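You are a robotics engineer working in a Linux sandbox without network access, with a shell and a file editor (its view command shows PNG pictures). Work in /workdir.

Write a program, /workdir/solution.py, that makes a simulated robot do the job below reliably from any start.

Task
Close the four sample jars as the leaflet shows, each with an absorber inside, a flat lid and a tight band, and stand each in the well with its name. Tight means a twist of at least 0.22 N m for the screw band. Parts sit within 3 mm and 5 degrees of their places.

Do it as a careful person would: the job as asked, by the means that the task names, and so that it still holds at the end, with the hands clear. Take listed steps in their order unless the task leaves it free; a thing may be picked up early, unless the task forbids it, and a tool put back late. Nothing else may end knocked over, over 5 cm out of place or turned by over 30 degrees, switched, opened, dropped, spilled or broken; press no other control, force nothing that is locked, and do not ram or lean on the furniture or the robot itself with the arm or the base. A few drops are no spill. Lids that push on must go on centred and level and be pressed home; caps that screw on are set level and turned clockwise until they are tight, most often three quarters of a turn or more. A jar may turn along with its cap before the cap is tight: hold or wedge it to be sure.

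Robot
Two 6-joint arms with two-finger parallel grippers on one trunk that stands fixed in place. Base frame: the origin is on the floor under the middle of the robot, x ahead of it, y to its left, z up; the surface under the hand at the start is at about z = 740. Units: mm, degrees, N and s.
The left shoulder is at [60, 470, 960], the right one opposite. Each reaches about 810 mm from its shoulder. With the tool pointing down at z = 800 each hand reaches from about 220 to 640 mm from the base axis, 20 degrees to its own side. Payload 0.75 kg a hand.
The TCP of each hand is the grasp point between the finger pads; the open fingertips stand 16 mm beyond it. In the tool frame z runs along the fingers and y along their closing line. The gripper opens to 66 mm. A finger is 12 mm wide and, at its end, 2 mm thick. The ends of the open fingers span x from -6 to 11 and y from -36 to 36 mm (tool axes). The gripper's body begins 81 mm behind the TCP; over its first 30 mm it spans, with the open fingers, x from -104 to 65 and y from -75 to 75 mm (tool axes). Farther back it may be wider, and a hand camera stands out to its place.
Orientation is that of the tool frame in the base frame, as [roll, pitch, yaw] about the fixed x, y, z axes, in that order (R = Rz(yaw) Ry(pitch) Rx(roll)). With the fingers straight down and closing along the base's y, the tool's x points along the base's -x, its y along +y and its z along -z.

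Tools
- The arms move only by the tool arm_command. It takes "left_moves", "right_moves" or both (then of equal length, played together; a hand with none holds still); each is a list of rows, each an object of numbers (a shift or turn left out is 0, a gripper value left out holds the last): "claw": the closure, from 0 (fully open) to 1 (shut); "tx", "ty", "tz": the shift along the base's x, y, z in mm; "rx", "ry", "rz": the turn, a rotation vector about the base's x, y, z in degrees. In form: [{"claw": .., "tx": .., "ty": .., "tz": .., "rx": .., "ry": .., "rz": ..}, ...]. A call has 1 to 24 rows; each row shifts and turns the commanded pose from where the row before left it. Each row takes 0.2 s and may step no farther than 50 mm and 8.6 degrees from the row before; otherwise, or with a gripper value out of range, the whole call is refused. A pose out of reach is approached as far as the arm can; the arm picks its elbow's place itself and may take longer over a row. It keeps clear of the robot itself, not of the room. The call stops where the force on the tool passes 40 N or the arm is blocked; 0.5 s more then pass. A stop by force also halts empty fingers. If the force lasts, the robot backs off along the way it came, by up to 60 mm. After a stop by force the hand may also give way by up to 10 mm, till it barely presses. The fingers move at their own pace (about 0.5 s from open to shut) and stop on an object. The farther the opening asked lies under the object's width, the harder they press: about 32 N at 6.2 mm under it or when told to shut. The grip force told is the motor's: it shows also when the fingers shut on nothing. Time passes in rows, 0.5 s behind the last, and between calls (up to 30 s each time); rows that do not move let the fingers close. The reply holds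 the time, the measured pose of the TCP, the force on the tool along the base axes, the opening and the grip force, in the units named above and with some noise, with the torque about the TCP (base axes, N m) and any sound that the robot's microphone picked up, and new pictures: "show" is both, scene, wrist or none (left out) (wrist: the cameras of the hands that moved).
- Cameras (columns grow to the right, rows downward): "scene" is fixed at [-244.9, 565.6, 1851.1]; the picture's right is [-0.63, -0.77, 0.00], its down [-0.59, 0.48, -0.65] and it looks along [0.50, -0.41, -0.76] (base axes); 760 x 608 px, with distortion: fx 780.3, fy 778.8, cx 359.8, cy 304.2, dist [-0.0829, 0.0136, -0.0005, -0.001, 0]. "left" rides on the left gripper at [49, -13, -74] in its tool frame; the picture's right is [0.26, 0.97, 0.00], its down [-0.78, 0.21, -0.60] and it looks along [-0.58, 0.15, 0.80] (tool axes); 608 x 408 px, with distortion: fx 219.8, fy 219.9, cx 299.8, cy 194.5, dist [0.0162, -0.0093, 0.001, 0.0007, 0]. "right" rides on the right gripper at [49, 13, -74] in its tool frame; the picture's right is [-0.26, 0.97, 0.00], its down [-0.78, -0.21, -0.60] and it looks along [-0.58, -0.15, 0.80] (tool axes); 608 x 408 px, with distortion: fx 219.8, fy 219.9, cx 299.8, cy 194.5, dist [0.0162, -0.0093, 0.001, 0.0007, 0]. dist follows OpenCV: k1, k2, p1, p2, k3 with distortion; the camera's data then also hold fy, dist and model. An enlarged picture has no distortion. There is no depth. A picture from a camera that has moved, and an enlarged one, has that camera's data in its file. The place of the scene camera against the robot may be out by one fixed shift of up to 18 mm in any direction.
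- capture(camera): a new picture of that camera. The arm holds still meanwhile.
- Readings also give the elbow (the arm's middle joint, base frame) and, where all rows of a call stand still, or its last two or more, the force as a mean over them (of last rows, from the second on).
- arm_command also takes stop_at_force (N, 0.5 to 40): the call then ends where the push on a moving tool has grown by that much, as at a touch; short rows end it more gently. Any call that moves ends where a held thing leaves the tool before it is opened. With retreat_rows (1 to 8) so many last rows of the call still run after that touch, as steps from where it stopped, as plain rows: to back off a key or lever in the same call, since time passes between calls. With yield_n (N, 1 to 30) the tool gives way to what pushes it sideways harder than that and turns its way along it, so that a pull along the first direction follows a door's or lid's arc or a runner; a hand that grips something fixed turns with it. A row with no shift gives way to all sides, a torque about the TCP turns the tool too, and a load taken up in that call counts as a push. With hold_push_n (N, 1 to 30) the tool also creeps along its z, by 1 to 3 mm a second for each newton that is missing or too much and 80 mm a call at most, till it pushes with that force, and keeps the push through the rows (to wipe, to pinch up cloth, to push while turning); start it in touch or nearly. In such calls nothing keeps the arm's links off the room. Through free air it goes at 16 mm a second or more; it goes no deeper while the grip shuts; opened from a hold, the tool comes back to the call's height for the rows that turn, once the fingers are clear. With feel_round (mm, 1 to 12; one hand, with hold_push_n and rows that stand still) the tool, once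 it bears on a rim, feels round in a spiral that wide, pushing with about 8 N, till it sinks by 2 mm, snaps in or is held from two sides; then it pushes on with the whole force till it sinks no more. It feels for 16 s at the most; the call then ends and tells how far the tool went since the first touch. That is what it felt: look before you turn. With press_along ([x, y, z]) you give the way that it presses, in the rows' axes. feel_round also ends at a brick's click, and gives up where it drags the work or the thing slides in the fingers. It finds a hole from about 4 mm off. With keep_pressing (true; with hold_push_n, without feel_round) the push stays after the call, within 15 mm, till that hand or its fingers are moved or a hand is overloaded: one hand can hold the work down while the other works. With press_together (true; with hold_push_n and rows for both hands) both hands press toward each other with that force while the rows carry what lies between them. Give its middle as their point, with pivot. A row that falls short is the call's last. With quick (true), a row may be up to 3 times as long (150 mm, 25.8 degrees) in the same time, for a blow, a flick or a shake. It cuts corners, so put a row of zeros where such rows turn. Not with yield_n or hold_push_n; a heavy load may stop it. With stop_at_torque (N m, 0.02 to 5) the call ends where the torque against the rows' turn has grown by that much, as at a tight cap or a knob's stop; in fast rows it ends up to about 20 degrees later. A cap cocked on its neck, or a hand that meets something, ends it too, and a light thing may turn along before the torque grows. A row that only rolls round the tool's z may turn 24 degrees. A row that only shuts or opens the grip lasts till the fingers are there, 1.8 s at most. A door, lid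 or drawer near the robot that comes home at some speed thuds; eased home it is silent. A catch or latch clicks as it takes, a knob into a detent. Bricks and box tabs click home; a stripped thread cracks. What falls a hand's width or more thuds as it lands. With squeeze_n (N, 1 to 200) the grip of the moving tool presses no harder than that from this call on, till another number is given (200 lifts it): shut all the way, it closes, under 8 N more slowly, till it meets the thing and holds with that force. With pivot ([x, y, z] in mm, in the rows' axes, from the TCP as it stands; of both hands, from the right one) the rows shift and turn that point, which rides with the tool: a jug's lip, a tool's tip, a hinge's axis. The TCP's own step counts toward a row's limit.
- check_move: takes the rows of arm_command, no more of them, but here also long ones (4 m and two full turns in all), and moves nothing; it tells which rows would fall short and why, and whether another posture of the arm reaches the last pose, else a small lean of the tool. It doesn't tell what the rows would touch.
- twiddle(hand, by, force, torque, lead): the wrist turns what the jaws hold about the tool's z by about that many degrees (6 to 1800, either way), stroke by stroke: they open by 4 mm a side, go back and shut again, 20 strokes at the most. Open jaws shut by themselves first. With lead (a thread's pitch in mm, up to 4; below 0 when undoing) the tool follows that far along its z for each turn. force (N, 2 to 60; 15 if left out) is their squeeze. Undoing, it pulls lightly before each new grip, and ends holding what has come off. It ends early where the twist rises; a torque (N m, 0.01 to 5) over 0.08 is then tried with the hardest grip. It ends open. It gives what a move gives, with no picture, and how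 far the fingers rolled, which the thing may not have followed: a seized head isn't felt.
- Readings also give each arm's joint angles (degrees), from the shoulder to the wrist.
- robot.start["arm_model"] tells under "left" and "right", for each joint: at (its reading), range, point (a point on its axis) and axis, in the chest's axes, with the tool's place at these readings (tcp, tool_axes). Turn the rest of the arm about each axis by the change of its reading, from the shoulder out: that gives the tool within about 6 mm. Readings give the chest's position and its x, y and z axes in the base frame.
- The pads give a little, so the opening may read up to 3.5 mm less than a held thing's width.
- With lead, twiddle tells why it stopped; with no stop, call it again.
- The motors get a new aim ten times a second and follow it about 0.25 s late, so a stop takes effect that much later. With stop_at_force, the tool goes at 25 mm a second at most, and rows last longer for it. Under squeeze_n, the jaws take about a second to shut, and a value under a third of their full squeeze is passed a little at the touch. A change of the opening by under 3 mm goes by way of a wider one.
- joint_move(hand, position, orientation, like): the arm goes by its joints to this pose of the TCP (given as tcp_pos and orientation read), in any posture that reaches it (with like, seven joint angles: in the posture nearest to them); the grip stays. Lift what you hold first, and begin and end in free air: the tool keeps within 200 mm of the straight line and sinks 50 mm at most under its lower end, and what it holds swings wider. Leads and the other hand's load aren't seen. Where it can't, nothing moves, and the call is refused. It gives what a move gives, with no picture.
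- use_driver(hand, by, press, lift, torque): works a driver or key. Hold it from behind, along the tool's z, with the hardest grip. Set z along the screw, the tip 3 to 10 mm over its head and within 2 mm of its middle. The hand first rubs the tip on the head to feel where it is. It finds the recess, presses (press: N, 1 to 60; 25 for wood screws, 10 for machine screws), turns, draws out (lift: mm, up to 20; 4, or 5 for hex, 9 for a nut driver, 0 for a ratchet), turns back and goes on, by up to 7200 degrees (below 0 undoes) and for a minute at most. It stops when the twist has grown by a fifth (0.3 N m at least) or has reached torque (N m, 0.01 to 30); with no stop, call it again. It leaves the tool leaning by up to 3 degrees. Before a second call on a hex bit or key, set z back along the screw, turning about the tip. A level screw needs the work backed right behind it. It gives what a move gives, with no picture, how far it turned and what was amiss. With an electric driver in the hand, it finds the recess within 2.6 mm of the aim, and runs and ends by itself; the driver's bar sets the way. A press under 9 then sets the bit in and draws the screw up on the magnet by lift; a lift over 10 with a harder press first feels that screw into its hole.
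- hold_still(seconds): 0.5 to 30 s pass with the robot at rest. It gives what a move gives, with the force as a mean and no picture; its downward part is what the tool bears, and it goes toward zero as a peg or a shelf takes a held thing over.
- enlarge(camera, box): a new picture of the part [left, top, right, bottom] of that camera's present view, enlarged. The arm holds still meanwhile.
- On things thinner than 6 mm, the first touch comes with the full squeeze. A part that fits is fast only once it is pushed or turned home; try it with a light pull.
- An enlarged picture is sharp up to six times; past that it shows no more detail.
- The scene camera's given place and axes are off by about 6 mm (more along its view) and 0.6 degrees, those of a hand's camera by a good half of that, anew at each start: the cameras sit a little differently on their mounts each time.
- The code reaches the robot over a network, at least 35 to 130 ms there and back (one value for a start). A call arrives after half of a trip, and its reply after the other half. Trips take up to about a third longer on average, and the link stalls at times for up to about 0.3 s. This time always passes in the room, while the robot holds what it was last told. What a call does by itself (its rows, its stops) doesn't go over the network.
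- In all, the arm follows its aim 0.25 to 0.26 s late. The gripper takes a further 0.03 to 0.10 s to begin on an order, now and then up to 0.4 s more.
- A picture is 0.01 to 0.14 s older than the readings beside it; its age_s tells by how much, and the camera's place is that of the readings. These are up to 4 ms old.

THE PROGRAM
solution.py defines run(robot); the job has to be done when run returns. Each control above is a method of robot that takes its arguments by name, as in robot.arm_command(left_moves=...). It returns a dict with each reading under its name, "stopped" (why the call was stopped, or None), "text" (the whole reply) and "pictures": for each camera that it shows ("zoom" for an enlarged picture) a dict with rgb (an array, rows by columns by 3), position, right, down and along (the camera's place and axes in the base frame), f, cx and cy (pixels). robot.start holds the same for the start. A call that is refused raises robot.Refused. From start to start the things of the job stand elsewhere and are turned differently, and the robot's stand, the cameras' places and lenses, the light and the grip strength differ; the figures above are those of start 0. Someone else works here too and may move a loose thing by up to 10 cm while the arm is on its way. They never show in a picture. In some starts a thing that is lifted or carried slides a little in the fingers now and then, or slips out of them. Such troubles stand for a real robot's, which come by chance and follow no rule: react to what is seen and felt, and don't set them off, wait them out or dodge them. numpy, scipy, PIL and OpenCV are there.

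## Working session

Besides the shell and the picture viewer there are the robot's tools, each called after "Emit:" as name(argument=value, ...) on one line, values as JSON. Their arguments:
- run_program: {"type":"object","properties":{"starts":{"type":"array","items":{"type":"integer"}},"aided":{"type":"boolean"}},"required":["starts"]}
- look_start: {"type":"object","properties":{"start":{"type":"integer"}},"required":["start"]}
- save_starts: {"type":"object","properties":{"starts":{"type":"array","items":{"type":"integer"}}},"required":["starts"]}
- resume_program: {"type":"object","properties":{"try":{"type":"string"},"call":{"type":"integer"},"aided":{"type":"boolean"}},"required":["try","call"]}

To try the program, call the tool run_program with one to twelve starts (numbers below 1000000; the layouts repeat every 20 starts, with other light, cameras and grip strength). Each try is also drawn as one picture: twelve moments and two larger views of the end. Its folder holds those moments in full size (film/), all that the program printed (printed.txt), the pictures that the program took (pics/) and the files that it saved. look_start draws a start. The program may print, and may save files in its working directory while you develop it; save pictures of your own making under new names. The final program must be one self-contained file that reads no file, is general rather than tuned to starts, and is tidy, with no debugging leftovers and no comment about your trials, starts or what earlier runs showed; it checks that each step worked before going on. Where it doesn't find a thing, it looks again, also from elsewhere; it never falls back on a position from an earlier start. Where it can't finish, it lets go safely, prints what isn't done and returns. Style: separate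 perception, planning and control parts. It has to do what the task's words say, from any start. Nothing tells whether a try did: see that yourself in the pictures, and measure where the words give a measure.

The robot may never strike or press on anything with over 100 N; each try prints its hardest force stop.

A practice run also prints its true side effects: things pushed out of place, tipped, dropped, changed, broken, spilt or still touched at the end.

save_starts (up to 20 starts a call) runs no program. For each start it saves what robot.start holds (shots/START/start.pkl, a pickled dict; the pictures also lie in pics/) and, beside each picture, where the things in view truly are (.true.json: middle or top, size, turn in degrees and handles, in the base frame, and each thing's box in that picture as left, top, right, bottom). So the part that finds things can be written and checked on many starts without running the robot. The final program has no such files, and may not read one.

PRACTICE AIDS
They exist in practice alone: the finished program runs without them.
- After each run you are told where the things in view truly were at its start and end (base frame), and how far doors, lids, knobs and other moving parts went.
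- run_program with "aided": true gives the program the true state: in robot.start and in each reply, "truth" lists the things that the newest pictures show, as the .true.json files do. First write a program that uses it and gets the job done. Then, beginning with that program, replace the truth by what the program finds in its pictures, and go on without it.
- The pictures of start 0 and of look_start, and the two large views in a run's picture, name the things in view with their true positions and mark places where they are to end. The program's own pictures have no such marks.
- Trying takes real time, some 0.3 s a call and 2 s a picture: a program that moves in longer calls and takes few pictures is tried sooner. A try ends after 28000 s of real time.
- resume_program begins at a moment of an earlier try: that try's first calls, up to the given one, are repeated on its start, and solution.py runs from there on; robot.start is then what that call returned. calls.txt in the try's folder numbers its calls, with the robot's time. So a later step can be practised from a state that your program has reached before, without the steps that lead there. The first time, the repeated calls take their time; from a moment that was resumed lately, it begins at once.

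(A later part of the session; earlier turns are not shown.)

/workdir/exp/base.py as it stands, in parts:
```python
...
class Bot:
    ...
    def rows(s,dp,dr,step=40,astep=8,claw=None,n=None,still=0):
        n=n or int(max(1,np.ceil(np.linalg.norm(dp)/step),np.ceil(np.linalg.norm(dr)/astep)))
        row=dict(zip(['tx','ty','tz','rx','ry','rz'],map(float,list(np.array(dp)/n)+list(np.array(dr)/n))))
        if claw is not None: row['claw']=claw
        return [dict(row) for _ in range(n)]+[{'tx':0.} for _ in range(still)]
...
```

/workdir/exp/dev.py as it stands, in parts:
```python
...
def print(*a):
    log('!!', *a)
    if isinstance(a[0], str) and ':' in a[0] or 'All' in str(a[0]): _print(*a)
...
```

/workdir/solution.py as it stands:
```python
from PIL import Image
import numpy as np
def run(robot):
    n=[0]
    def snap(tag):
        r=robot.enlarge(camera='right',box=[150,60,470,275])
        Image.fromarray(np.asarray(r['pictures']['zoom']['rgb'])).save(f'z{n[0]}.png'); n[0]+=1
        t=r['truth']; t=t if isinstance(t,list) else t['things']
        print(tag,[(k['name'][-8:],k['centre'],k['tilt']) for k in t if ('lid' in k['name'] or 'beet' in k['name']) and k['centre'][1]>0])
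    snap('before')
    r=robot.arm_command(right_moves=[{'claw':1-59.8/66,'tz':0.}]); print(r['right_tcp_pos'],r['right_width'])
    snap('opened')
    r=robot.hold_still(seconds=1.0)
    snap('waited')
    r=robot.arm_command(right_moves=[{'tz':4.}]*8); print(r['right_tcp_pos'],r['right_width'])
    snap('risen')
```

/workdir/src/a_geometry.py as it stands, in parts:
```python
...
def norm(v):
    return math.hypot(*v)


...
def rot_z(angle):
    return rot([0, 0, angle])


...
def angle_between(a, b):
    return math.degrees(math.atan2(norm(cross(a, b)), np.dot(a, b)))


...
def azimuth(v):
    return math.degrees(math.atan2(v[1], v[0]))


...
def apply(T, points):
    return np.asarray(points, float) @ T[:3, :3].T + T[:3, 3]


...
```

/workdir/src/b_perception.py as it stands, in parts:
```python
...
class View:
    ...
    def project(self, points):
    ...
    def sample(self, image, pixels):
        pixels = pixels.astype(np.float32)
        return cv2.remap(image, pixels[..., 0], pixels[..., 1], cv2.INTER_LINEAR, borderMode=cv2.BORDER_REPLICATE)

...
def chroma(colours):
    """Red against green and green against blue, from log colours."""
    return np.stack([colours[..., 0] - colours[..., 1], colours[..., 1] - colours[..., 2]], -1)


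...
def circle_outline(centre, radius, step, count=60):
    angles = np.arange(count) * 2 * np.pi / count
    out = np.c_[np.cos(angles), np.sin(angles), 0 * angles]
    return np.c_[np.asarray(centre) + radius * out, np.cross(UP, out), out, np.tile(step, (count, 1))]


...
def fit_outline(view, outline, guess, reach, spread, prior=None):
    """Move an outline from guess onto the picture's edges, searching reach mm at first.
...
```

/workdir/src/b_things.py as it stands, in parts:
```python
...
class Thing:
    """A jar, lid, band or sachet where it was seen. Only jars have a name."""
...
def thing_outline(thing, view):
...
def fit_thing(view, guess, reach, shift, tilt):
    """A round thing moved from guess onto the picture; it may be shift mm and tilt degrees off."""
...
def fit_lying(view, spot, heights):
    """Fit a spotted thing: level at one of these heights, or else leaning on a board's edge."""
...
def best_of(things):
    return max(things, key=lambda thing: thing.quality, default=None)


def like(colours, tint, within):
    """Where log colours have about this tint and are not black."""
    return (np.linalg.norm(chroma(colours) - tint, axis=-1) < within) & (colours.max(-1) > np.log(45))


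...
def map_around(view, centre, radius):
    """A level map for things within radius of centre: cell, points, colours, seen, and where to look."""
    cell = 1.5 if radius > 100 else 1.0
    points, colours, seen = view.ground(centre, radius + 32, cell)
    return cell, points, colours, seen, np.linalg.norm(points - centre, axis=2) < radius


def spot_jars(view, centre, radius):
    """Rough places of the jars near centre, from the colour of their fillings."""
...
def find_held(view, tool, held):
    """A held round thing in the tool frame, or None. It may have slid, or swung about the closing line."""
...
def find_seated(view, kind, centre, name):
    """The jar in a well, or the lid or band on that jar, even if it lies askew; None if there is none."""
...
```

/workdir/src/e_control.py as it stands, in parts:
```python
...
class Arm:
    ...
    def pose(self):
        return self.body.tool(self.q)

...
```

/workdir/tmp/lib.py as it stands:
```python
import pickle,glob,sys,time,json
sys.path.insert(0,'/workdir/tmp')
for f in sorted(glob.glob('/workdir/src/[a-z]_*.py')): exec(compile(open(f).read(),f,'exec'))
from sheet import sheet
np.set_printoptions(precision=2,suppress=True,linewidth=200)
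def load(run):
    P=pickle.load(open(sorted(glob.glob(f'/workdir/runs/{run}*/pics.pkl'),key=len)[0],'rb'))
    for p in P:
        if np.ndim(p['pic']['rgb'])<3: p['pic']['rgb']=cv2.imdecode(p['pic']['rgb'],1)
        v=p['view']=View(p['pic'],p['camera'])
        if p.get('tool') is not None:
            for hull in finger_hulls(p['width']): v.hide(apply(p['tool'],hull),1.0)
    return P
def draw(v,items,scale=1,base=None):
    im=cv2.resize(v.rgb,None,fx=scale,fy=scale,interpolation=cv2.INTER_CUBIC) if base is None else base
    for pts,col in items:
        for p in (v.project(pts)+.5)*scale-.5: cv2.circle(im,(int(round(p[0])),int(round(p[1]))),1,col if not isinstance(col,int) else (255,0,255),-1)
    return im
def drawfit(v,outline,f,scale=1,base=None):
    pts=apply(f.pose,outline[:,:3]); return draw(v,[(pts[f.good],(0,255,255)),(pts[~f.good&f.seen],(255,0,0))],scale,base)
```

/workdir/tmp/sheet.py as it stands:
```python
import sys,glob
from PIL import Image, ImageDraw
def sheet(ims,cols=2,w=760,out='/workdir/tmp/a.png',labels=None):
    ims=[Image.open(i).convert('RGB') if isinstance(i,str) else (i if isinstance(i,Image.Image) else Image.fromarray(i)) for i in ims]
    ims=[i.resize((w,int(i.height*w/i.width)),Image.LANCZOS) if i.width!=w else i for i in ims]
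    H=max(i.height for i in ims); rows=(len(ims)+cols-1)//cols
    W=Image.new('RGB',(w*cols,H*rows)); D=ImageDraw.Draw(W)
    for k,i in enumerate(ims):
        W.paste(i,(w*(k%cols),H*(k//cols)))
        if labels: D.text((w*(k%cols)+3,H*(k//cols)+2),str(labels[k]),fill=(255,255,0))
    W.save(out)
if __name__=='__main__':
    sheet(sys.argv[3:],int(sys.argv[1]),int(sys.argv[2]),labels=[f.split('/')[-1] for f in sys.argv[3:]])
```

View /workdir/tmp/a.png

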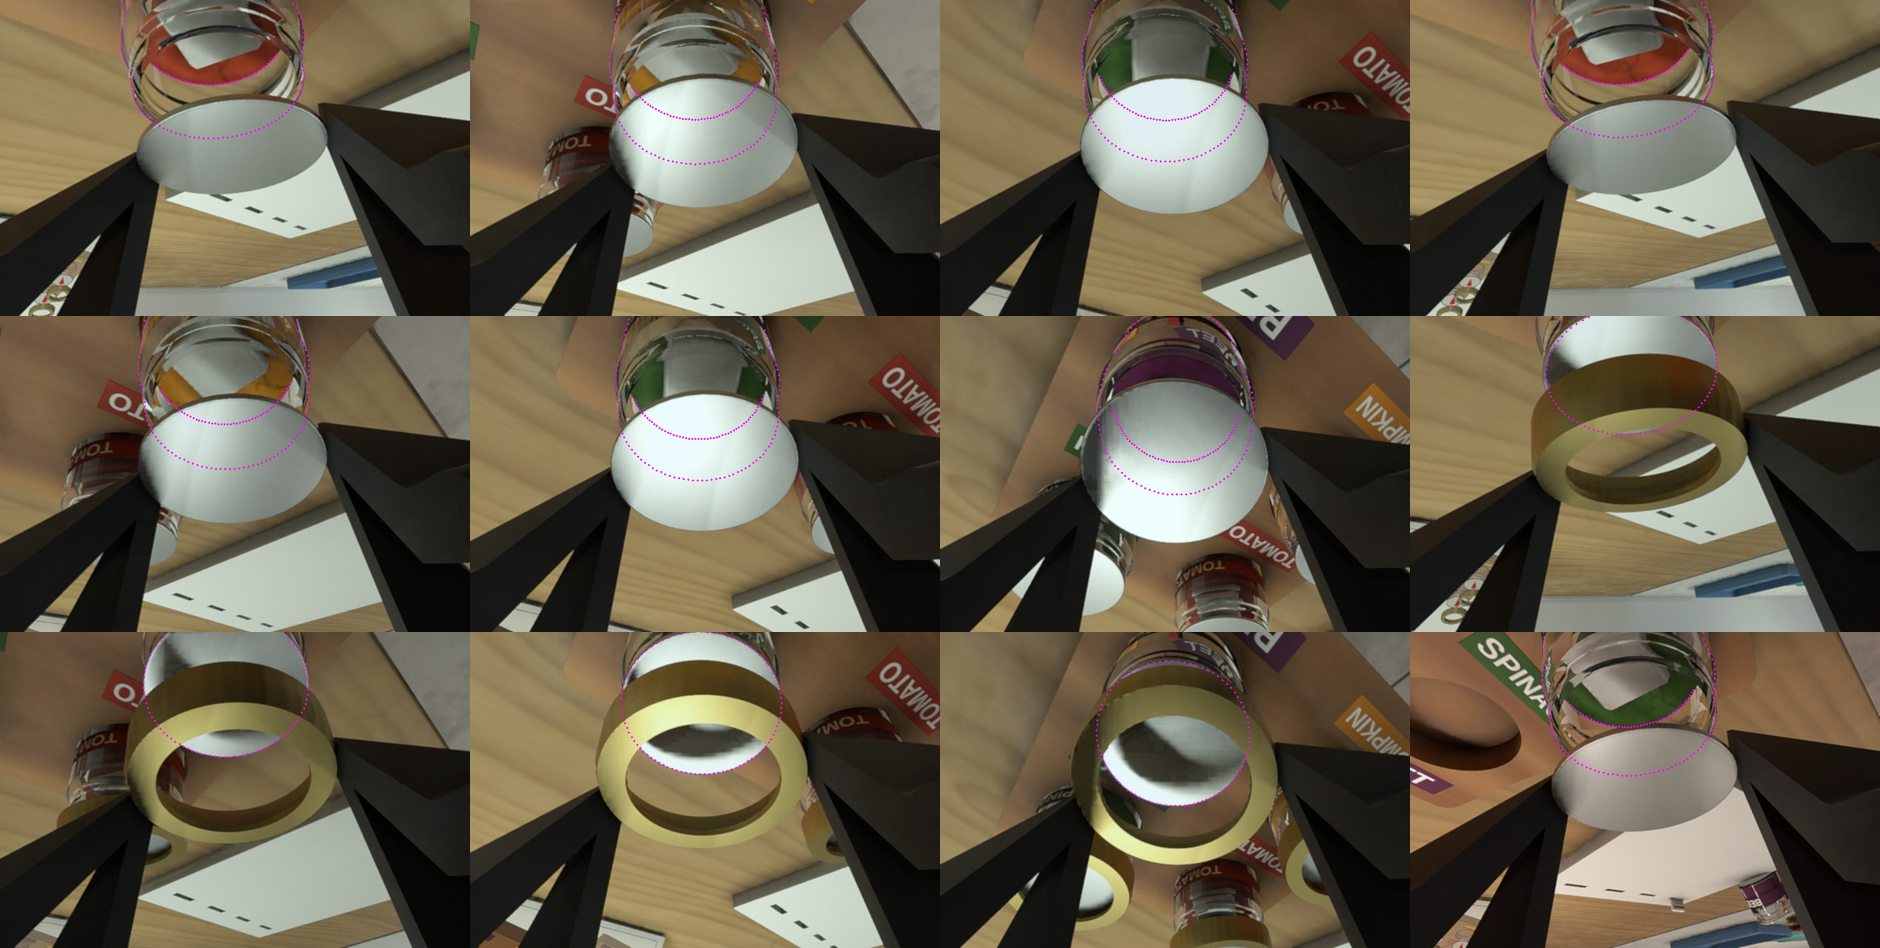

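```bash
cd /workdir/tmp; cat > t4.py <<'E'
from lib import *
def tr(p,kind,pos):
    c=[k for k in p['truth'] if k['name'].endswith(kind)]
    return min(c,key=lambda k:norm(np.array(k['centre'])-pos))
UPZ={'lid':2.3,'band':6.85,'jar':5.3}
ims=[]
for run in ('028','029_start5','029_start1','029_start12'):
    P=load(run); rows=[]
    for i,p in enumerate(P):
        if p['hand']!='right': continue
        v=p['view']; t=None
        if p['tag'].endswith('check_hold') and p['held'][0] in('lid','band') and 'drop_on' in p['tag']:
            held=find_held(v,p['tool'],Thing(p['held'][0],p['held'][1])); t=held.at(p['tool']@held.pose); how='held'
            if t.kind=='lid' and angle_between(p['tool'][:3,2],-UP)<12: ims.append(draw(v,[(apply(t.pose,thing_outline(t,v)[::2,:3]),(255,0,255))],2)[100:620,250:950])
        elif 'look_in' in p['tag']:
            J=min([k for k in p['truth'] if k['name'].endswith(' jar')],key=lambda k:norm(np.array(k['centre'][:2])-p['target'][:2])); name=J['name'].split()[0]
            for kind in ('band','lid','jar'):
                t=t or find_seated(v,kind,p['target'],name)
            how='look'
        if t is None or t.tilt>3: continue
        k=tr(p,t.kind,t.position); e=t.position-k['centre']-UP*UPZ[t.kind]
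        if norm(e)<15: rows.append((i,how,t.kind,angle_between(p['tool'][:3,2],-UP),e,t.position))
    m=np.median([r[4] for r in rows if r[1]=='look' and r[2]!='jar'],0); print(run,m)
    for how,kind in (('look','jar'),('look','lid'),('look','band'),('held','lid'),('held','band')):
        print('  ',how,kind,' '.join('%d:%.0f°(%.1f %.1f %.1f)'%(r[0],r[3],*(rot_z(-azimuth(r[5]-[60,-470,0]))@(r[4]-m))) for r in rows if r[1:3]==(how,kind))[:400])
sheet(ims,3,620)
E
python t4.py
```

```text
028 [ 3.56  6.68 -0.02]
   look jar 68:32°(-0.1 1.1 0.5) 69:31°(-0.0 1.0 0.8) 74:16°(-0.0 0.5 -1.1) 75:16°(0.4 0.0 -1.6) 80:16°(0.3 0.3 0.5) 81:16°(0.5 0.3 -0.0)
   look lid 73:31°(0.6 -0.0 -0.2) 79:23°(-0.6 0.1 0.2)
   look band 
   held lid 72:34°(-0.8 0.4 -0.1) 78:22°(-0.8 0.2 0.4) 84:16°(0.8 -0.4 -0.6) 91:16°(0.5 -0.5 -0.6)
   held band 
029_start5 [ 3.95  7.04 -0.12]
   look jar 72:32°(-0.6 0.6 0.8) 77:16°(-0.0 0.4 -1.9) 82:16°(0.1 -0.2 0.5) 87:9°(1.2 -0.3 -2.6)
   look lid 76:32°(0.2 -0.2 -0.1) 81:16°(-0.2 0.4 -0.3) 86:16°(0.1 -0.1 -0.3) 91:8°(-0.2 -0.2 -0.2) 93:30°(-0.1 0.1 0.0) 106:23°(0.2 0.6 0.3) 111:15°(0.3 -0.2 -0.0) 116:15°(0.1 -0.0 0.4)
   look band 110:23°(-0.1 0.2 0.2) 115:15°(-0.0 0.0 0.1)
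   held lid 75:34°(-0.3 -0.2 0.6) 80:22°(-0.8 0.7 -0.7) 85:16°(-0.2 -0.2 -0.8) 90:4°(-1.1 -0.1 0.3)
   held band 97:34°(-0.6 0.5 0.2) 109:23°(-1.1 0.1 -0.5) 114:16°(-0.4 0.1 0.6) 119:4°(-0.9 -0.4 -0.3)
029_start1 [ 5.67  1.75 -0.27]
   look jar 92:24°(-0.2 -0.6 0.5) 97:8°(1.2 -0.2 -1.3) 102:8°(-0.5 -0.5 -0.8)
   look lid 96:25°(0.4 -0.6 -0.0) 106:8°(-0.4 0.4 0.3) 108:23°(0.4 -0.6 -0.0) 113:15°(0.1 -0.6 -0.1) 116:15°(-0.1 -0.8 -0.0) 127:15°(0.4 0.4 0.0)
   look band 112:23°(-0.0 0.2 0.1) 126:15°(-0.2 0.1 0.6) 131:15°(0.0 0.0 0.4)
   held lid 95:27°(-0.2 -0.4 0.7) 100:10°(-0.3 -0.5 0.4) 105:10°(1.0 -0.1 -0.5)
   held band 111:28°(-0.6 -0.4 0.9) 122:10°(-0.4 -0.4 0.6) 125:16°(-0.9 0.1 1.0) 130:8°(-0.8 1.1 1.0)
029_start12 [ 0.74  3.64 -1.9 ]
   look jar 72:24°(0.5 0.2 1.2) 80:24°(0.2 0.4 1.3) 85:16°(0.3 0.1 -1.4) 95:16°(-0.1 -0.6 -0.7) 100:16°(1.5 -0.2 1.8) 121:16°(1.6 -0.2 1.6) 123:16°(1.7 -0.5 1.8) 125:16°(1.4 -0.2 1.9) 127:8°(0.9 -1.3 -0.1) 129:8°(0.9 -1.4 -0.1) 131:8°(1.3 -1.5 -0.1) 133:9°(1.4 -1.6 -0.5)
   look lid 84:24°(1.1 0.9 0.0) 99:16°(0.0 -0.5 -0.8) 136:22°(1.1 0.7 0.2) 151:24°(0.2 -0.4 -0.6) 158:24°(-1.3 0.6 0.7)
   look band 
   held lid 75:33°(-0.7 0.7 0.3) 83:33°(-0.4 0.1 0.2) 88:22°(-0.9 -0.2 0.2) 98:23°(-0.3 -0.7 0.1)
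   held band 154:22°(-0.8 0.6 -0.3) 157:28°(-1.3 -0.7 0.4) 162:22°(-0.5 -0.0 -0.2)
```

View /workdir/tmp/a.png

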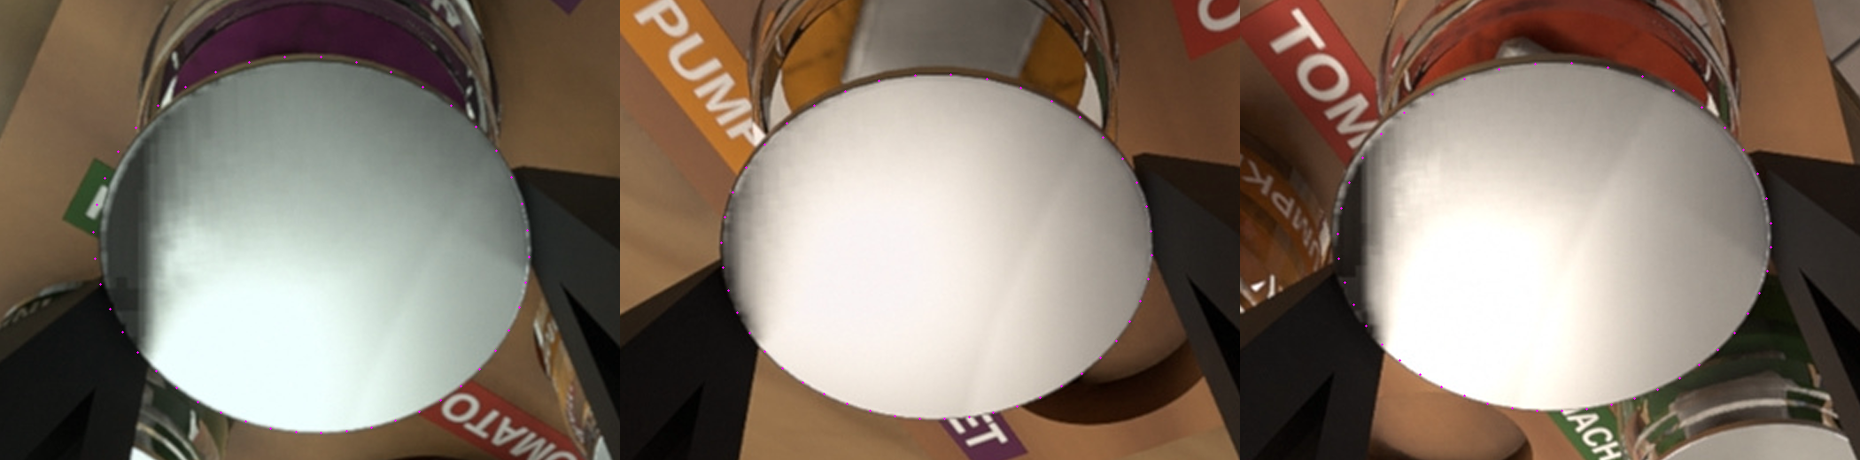

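```bash
cd /workdir/tmp; cat > t5.py <<'E'
from lib import *
P=load('029_start5'); ims=[]
for i in (98,99,100,120,121,122,123,110,115,129):
    p=P[i]; v=p['view']; level=Thing('band',pose(np.r_[p['target'][:2],816]))
    best=fit_thing(v,level,3.0,(3,3,2),2.0)
    for shift, tilt in (((3, 0, 0), 0), ((4, 0, 3), 7)):
        guesses = [level.at(pose(level.position + rot_z(turn) @ shift, rot(rot_z(turn) @ [0, -tilt, 0]))) for turn in range(0, 360, 60)]
        best = best_of([best] + [fit_thing(v, guess, 3.0, 3.0, 1.0 + tilt / 2) for guess in guesses])
    px=v.project(apply(best.pose,circle_outline((0,0,0),25.2,ANY,24)[:,:3])); c=chroma(v.sample(v.log,px[None]))[0]
    print(i,best.position,round(best.tilt,1),round(best.quality,2),np.percentile(c,[10,50,90],axis=0).T.ravel())
P=load('029_start1')
for i in (34,35,42):
    p=P[i]; v=p['view']; sp=spot_jars(v,np.r_[p['target'][:2],781.8],30.); print(i,p['target'],[(s.name,s.position,s.quality) for s in sp])
    im=v.rgb
    for s in sp:
        t=fit_lying(v,s,STANDING['jar']); print(t.position,t.tilt,t.quality); im=draw(v,[(apply(t.pose,thing_outline(t,v)[:,:3]),(255,0,255))])
    ims.append(im)
sheet(ims,3,600)
E
python t5.py
```

```text
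98 [406.9  134.04 817.99] 4.6 0.4 [0.06 0.07 0.19 0.45 0.47 0.63]
99 [410.07 138.   815.37] 1.8 0.45 [0.06 0.07 0.18 0.44 0.45 0.62]
100 [409.84 136.62 816.91] 2.7 0.42 [0.06 0.07 0.15 0.45 0.46 0.6 ]
120 [333.01  27.97 818.66] 3.3 0.46 [0.04 0.05 0.18 0.45 0.47 0.6 ]
121 [335.82  32.   818.45] 9.5 0.95 [0.04 0.05 0.06 0.41 0.46 0.48]
122 [335.05  32.72 814.92] 0.2 0.43 [0.04 0.05 0.12 0.44 0.47 0.56]
123 [335.18  31.19 818.35] 5.0 0.59 [0.04 0.05 0.06 0.42 0.46 0.48]
110 [318.7  121.92 815.99] 0.1 0.97 [0.04 0.05 0.05 0.45 0.47 0.48]
115 [420.9   43.05 815.84] 0.2 0.98 [-0.06  0.02  0.05  0.22  0.43  0.46]
129 [422.5   41.62 816.61] 0.3 0.99 [-0.    0.09  0.11  0.19  0.42  0.47]
34 [458.69 507.3  781.  ] []
35 [458.69 507.3  781.  ] []
42 [459.31 507.37 781.  ] []
```

View /workdir/tmp/a.png

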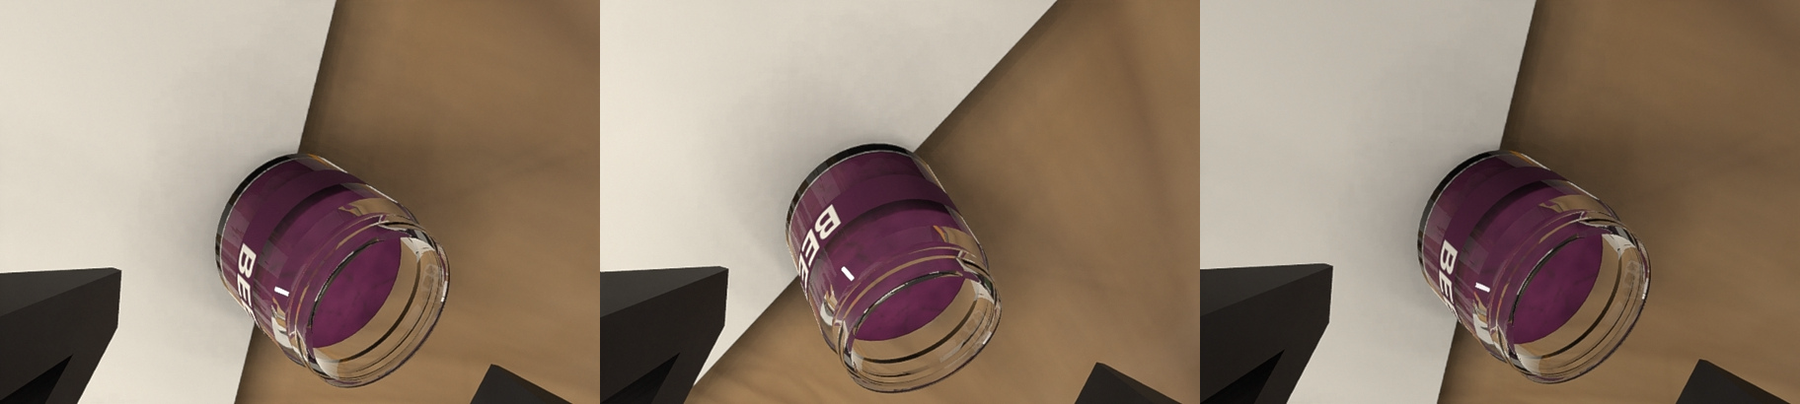

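```bash
cd /workdir/tmp; sed -n 140,250p ../src/b_perception.py; cat > t5.py <<'E'
from lib import *
P=load('029_start5'); ims=[]
for i,g in ((98,(408.2,135.4,816)),(99,(408.2,135.4,816))):
    p=P[i]; v=p['view']; level=Thing('band',pose(g)); print(p['target'])
    o=thing_outline(level,v); f=fit_outline(v,o,level.pose,1.0,[3,3,2,2,2,.01]); print(f.position,f.count,f.seen.sum())
    ims.append(drawfit(v,o,f,2)[100:750,200:900])
P=load('029_start1')
v=P[34]['view']; cell,points,colours,seen,near=map_around(v,np.array([458,507,781.]),30.)
c=chroma(colours); m=(c[...,1]<0)&seen
print(np.percentile(c[m],[10,30,50,70,90],axis=0).T, np.exp(np.percentile(colours[m].max(-1),[10,50,90])))
ims.append(cv2.resize((like(colours,FILLING_TINT['beet'],0.27)*255).astype(np.uint8),None,fx=5,fy=5))
sheet(ims,3,620)
E
python t5.py
```

```text
class Fit:
    """An outline laid on a picture: its pose, and how well the picture bears it out."""

    def __init__(self, T, information, seen, good):
        self.pose, self.information, self.seen, self.good = T, information, seen, good
        self.position, self.axis = T[:3, 3], T[:3, 2]
        self.count = int(good.sum())
        self.support = good.sum() / max(seen.sum(), 1)


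def find_edges(view, outline, T, reach):
    """Look across the outline, reach pixels each way, for the edge that each point belongs to."""
    points = apply(T, outline[:, :3])
    pixels = view.project(points)
    along = view.project(points + 0.1 * outline[:, 3:6] @ T[:3, :3].T) - pixels
    along /= np.linalg.norm(along, axis=1, keepdims=True) + 1e-9
    across = along[:, ::-1] * [1, -1]
    outward = view.project(points + 0.1 * outline[:, 6:9] @ T[:3, :3].T) - pixels
    across *= np.where((outward * across).sum(1, keepdims=True) < 0, -1, 1)
    pitch = max(0.7, reach / 14)
    offsets = np.arange(-int(reach / pitch) - 3, int(reach / pitch) + 4) * pitch
    line = pixels[:, None] + offsets[None, :, None] * across[:, None]
    profile = sum(view.sample(view.log, line + side * along[:, None]) for side in (-1.5, 0, 1.5)) / 3
    change, expected = profile[:, 2:] - profile[:, :-2], outline[:, None, 9:]
    score = np.where(expected.any(2), (change * expected).sum(2), np.linalg.norm(change, axis=2))
    before, here, after, offsets = score[:, :-2], score[:, 1:-1], score[:, 2:], offsets[2:-2]
    peaks = np.where((here >= before) & (here >= after) & view.shows(line[:, 2:-2]), here, 0)
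    best = np.arange(len(points)), np.argmax(np.minimum(peaks, 0.3 + 0.2 * peaks)
                                             * np.exp(-0.7 * (offsets / reach) ** 2), 1)
    bend = np.minimum(before[best] - 2 * here[best] + after[best], -1e-6)
    offset = offsets[best[1]] + pitch * np.clip(0.5 * (before[best] - after[best]) / bend, -0.5, 0.5)
    seen = view.shows(pixels) & (view.local(points)[:, 2] > 10)
    return pixels + offset[:, None] * across, across, np.clip((peaks[best] - 0.03) / 0.1, 0, 1) * seen, seen


def fit_outline(view, outline, guess, reach, spread, prior=None):
    """Move an outline from guess onto the picture's edges, searching reach mm at first.

    spread: how far the pose may be expected from prior (the guess if left out), as shifts
    along and turns about the base's axes.
    """
    T, prior = guess.copy(), guess if prior is None else prior
    stiffness = np.diag(0.5 / np.asarray(spread, float) ** 2)
    fine = max(1.2, 0.4 * view.scale(T[:3, 3]))  # pixels within which an edge bears the outline out
    first, last = max(reach * view.scale(T[:3, 3]), 1.7 * fine), 1.7 * fine
    for reach in np.geomspace(first, last, int(np.log(first / last) / 0.4) + 2):
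        hits, across, strength, seen = find_edges(view, outline, T, reach)
        for round_ in range(5):
            points = apply(T, outline[:, :3])
            error = ((hits - view.project(points)) * across).sum(1)
            local = view.local(points)
            depth = np.maximum(local[:, 2:], 10.0)
            slope = across * view.focal / depth
            slope = np.c_[slope, -(slope * local[:, :2]).sum(1, keepdims=True) / depth] @ view.camera[:3, :3].T
            J = np.c_[slope, np.radians(np.cross(points - T[:3, 3], slope))]
            weight = strength / (1 + (error / max(0.5 * reach * 0.72 ** round_, 0.6 * fine)) ** 2) ** 2
            weight = weight * 0.25 / max(1.0, reach / 4) ** 2
            information = J.T @ (J * weight[:, None])
            back = np.r_[prior[:3, 3] - T[:3, 3], rotvec(prior[:3, :3] @ T[:3, :3].T)]
            change = np.linalg.solve(information + stiffness, J.T @ (weight * error) + stiffness @ back)
            T = pose(T[:3, 3] + change[:3], rot(change[3:]) @ T[:3, :3])
    return Fit(T, information, seen, (np.abs(error) < fine) & (strength > 0.3))


def label_template(yaw, cell):
    """What the four labels add to the colour of the wood round them, for a holder turned by yaw."""
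    steps = np.arange(-int(110 / cell), int(110 / cell) + 1) * cell
    x, y = np.moveaxis(np.stack(np.meshgrid(steps, steps), -1) @ rot_z(yaw)[:2, :2], -1, 0)
    template = np.zeros(x.shape + (2,), np.float32)
    for name, (wx, wy) in WELLS.items():
        dx, dy = np.abs(x - wx) - LABEL_SIZE[0] / 2, np.abs(y - wy + LABEL_BELOW) - LABEL_SIZE[1] / 2
        label = (dx < 0) & (dy < 0)
        around = (dx < 8) & (dy < 10) & ~label
        colour = unit(chroma(np.array(LABEL_STEP[name])))
        template[label] += colour / label.sum()
        template[around] -= colour / around.sum()
    return template


def find_holder(view, near, radius, yaws=range(0, 360, 6), tilt=0.5):
    """The holder's top (a Fit) within radius of near, or None. tilt: the camera's likely error."""
    cell = 2.5
    points, colours, seen = view.ground(np.r_[near[:2], HOLDER_Z], radius + 112, cell)
    seen &= colours.max(2) > np.log(50)
    if seen.sum() < 500:
        return None
    tint = chroma(colours)
    tint = np.where(seen[..., None], np.clip(tint - np.median(tint[seen], 0), -0.7, 0.7), 0).astype(np.float32)
    guesses = []
    for yaw in yaws:
        template = label_template(yaw, cell)
        _, score, _, (j, i) = cv2.minMaxLoc(cv2.matchTemplate(tint, template, cv2.TM_CCORR))
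        guesses.append((score, pose(points[i + len(template) // 2, j + len(template) // 2], rot_z(yaw))))
    spread = [30, 30, 4 * tilt, tilt, tilt, 10]
    best = None
    for _, guess in sorted(guesses, key=lambda g: -g[0])[:5]:
        for reach in (5.0, 10.0):
            fit = fit_outline(view, HOLDER_OUTLINE, guess, reach, spread)
            fit = fit_outline(view, HOLDER_OUTLINE, fit.pose, 4.0, spread, guess)
            if best is None or fit.count > best.count:
                best = fit
        if best.support > 0.7 and best.count > 250:
            break
    return best if best.support > 0.5 and best.count > 150 else None


def find_fingertips(view, tool, width):
    """The point midway between the fingertips in the base frame, or None."""
    fit = fit_outline(view, finger_outline(width), tool, 12.0, [6, 6, 6, 0.01, 0.01, 0.01])
    return apply(fit.pose, [0, 0, TIP_Z]) if fit.count > 0.6 * len(fit.good) else None
[406.27 135.27 800.  ]
[408.03 134.96 816.75] 71 226
[406.27 135.27 800.  ]
[407.88 134.35 817.07] 75 226
[[ 0.34  0.5   0.58  0.65  0.74]
 [-0.46 -0.39 -0.31 -0.22 -0.08]] [ 70.09 101.67 118.25]
```

View /workdir/tmp/a.png

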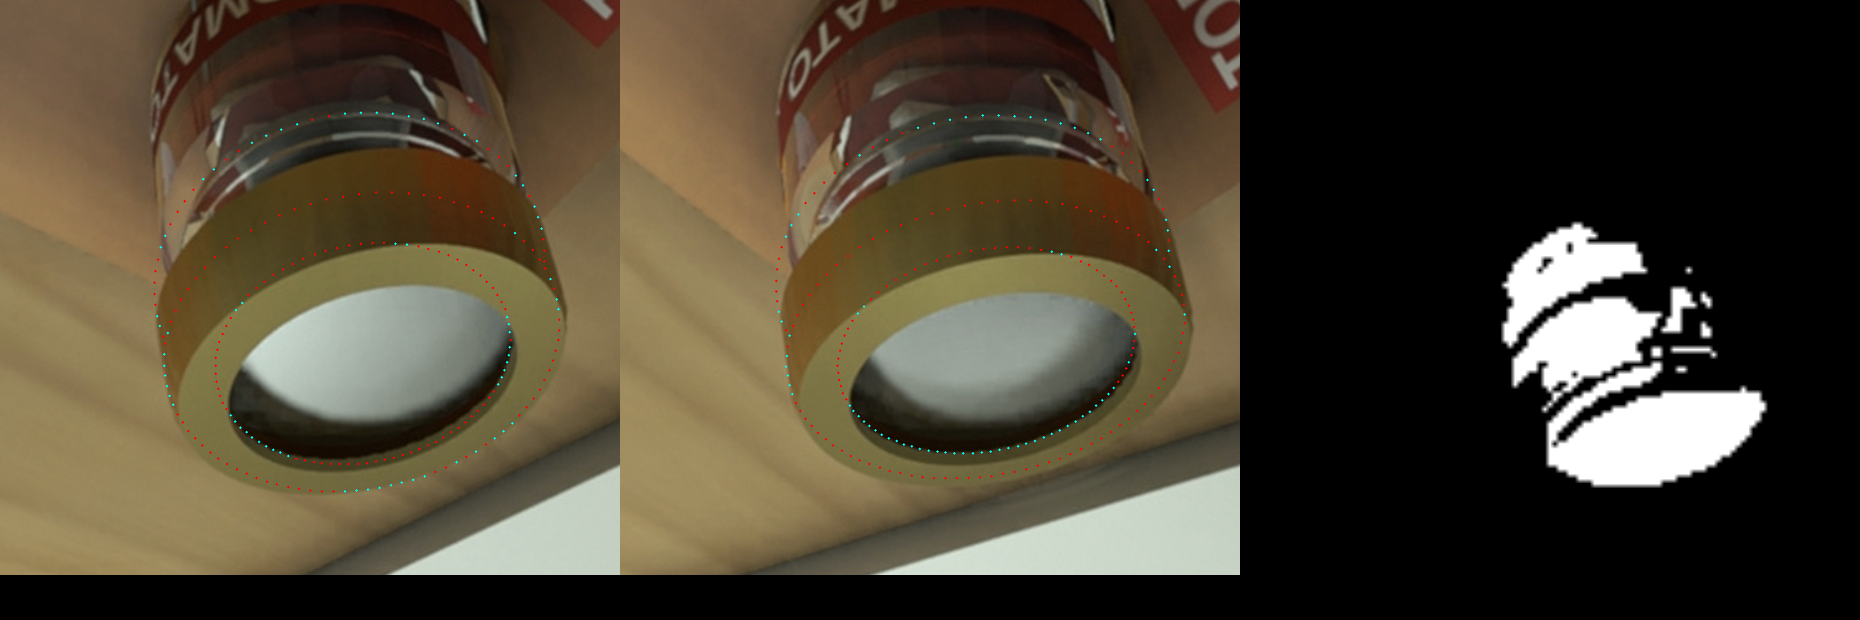

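```bash
cd /workdir/tmp; cat det.py dat.py | head -70; ls -la ../runs/02[6789]*/*.pkl; df -h /workdir | tail -1
```

```text
from dat import *
import collections
def truths(P):
    d={}
    for p in P:
        for k in things(p): d[tuple(k['centre'])]=k
    return list(d.values())
def top(k): return np.array(k['centre'])+[0,0,{'jar':5.3,'band':7,'lid':2.3,'sachet':8}[k['name'].split()[-1]]]
if __name__=='__main__':
  for r in sys.argv[1:] or RUNS:
    P=load(r); S=[p for p in P if p['tag']=='survey']; TR=[k for k in truths(S) if 'holder' not in k['name'] and 'board' not in k['name']]
    H=pickle.load(open(glob.glob(f'/workdir/runs/{r}/cal.pkl')[0],'rb'))[1]
    hits=collections.defaultdict(list); false=[]; t0=time.time()
    for i,p in enumerate(S):
        v=p['view']; c=v.camera[:3,3]+[40,0,0]
        for f,z in((spot_jars,781),(find_lids,768),(find_bands,762),(spot_sachets,760)):
            for t in f(v,np.r_[c[:2],z],300):
                m=[j for j,k in enumerate(TR) if k['name'].endswith(t.kind) and (t.name is None or t.name in k['name']) and t.apart(top(k))<25]
                if m: hits[m[0]].append((round(t.quality,2),round(t.apart(top(TR[m[0]]))),round(t.position[2]-top(TR[m[0]])[2]),round(t.tilt)))
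                else: false.append((i,t.kind,t.name,t.position.round().tolist(),round(float(t.quality),2),'H' if np.abs(apply(inv(H),t.position)[:2]).max()<95 else ''))
    print(r,round(time.time()-t0,1),'s')
    for j,k in sorted(enumerate(TR),key=lambda a:a[1]['name']):
        if len(hits[j])<2 or 'band' in k['name']: print('  ',k['name'],k['centre'],k['tilt'],[tuple(map(float,h)) for h in hits[j]])
    print('  false',false)
from lib import *
def things(p):
    t=p['truth']; return t if isinstance(t,list) else t['things']
RUNS=[f'026_start{s}' for s in (22,32,33,24,25,38)]
def target(p):
    v=p['view']; n=p['tag'][6:]; c=[k for k in things(p) if k['name']==n]
    return min(c,key=lambda k:norm(v.project(np.array(k['centre']))-v.size/2)) if c else None
-rw-r--r-- 1 agent agent      536 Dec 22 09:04 ../runs/026_start22/cal.pkl
-rw-r--r-- 1 agent agent 25458309 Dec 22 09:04 ../runs/026_start22/pics.pkl
-rw-r--r-- 1 agent agent      536 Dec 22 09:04 ../runs/026_start24/cal.pkl
-rw-r--r-- 1 agent agent 25458292 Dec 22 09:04 ../runs/026_start24/pics.pkl
-rw-r--r-- 1 agent agent      536 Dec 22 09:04 ../runs/026_start25/cal.pkl
-rw-r--r-- 1 agent agent 25458292 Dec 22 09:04 ../runs/026_start25/pics.pkl
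-rw-r--r-- 1 agent agent      536 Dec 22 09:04 ../runs/026_start32/cal.pkl
-rw-r--r-- 1 agent agent 25458292 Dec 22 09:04 ../runs/026_start32/pics.pkl
-rw-r--r-- 1 agent agent      536 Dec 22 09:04 ../runs/026_start33/cal.pkl
-rw-r--r-- 1 agent agent 25458292 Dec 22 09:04 ../runs/026_start33/pics.pkl
-rw-r--r-- 1 agent agent      536 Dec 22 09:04 ../runs/026_start38/cal.pkl
-rw-r--r-- 1 agent agent 25458292 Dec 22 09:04 ../runs/026_start38/pics.pkl
-rw-r--r-- 1 agent agent        5 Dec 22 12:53 ../runs/027_start1/pics.pkl
-rw-r--r-- 1 agent agent        5 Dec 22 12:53 ../runs/027_start5/pics.pkl
-rw-r--r-- 1 agent agent 23182438 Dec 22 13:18 ../runs/028_start5/pics.pkl
-rw-r--r-- 1 agent agent 12981031 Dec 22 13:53 ../runs/029_start1/pics.pkl
-rw-r--r-- 1 agent agent 16426399 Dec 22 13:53 ../runs/029_start12/pics.pkl
-rw-r--r-- 1 agent agent 12557207 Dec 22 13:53 ../runs/029_start5/pics.pkl
/dev/vda        252G  2.3G   79G   3% /
```

```bash
cd /workdir; ls; wc -l src/*.py exp/dev.py; cat mk.sh; ls runs | tail -20
```

```text
exp
mk.sh
pics
runs
shots
solution.py
src
start0
tmp
  165 src/a_geometry.py
  249 src/b_perception.py
  288 src/b_things.py
   54 src/b_ztable.py
   71 src/c_calibration.py
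  276 src/d_planning.py
  210 src/e_control.py
  188 src/f_scout.py
  317 src/g_job.py
   68 exp/dev.py
 1886 total
#!/bin/bash
# ./mk.sh -> final file; ./mk.sh dev [more] -> with development hooks
cd /workdir; cat src/[a-g]_*.py > solution.py; for e in "$@"; do cat exp/$e.py >> solution.py; done; python -c "import ast;ast.parse(open('solution.py').read())"; python -m pyflakes solution.py 2>/dev/null | head
019_start5
020_start1
021_start1
022_start1
023_start1
024_start16
025_start16
026_start22
026_start24
026_start25
026_start32
026_start33
026_start38
027_start1
027_start5
028_start5
029_start1
029_start12
029_start5
030_start12
```

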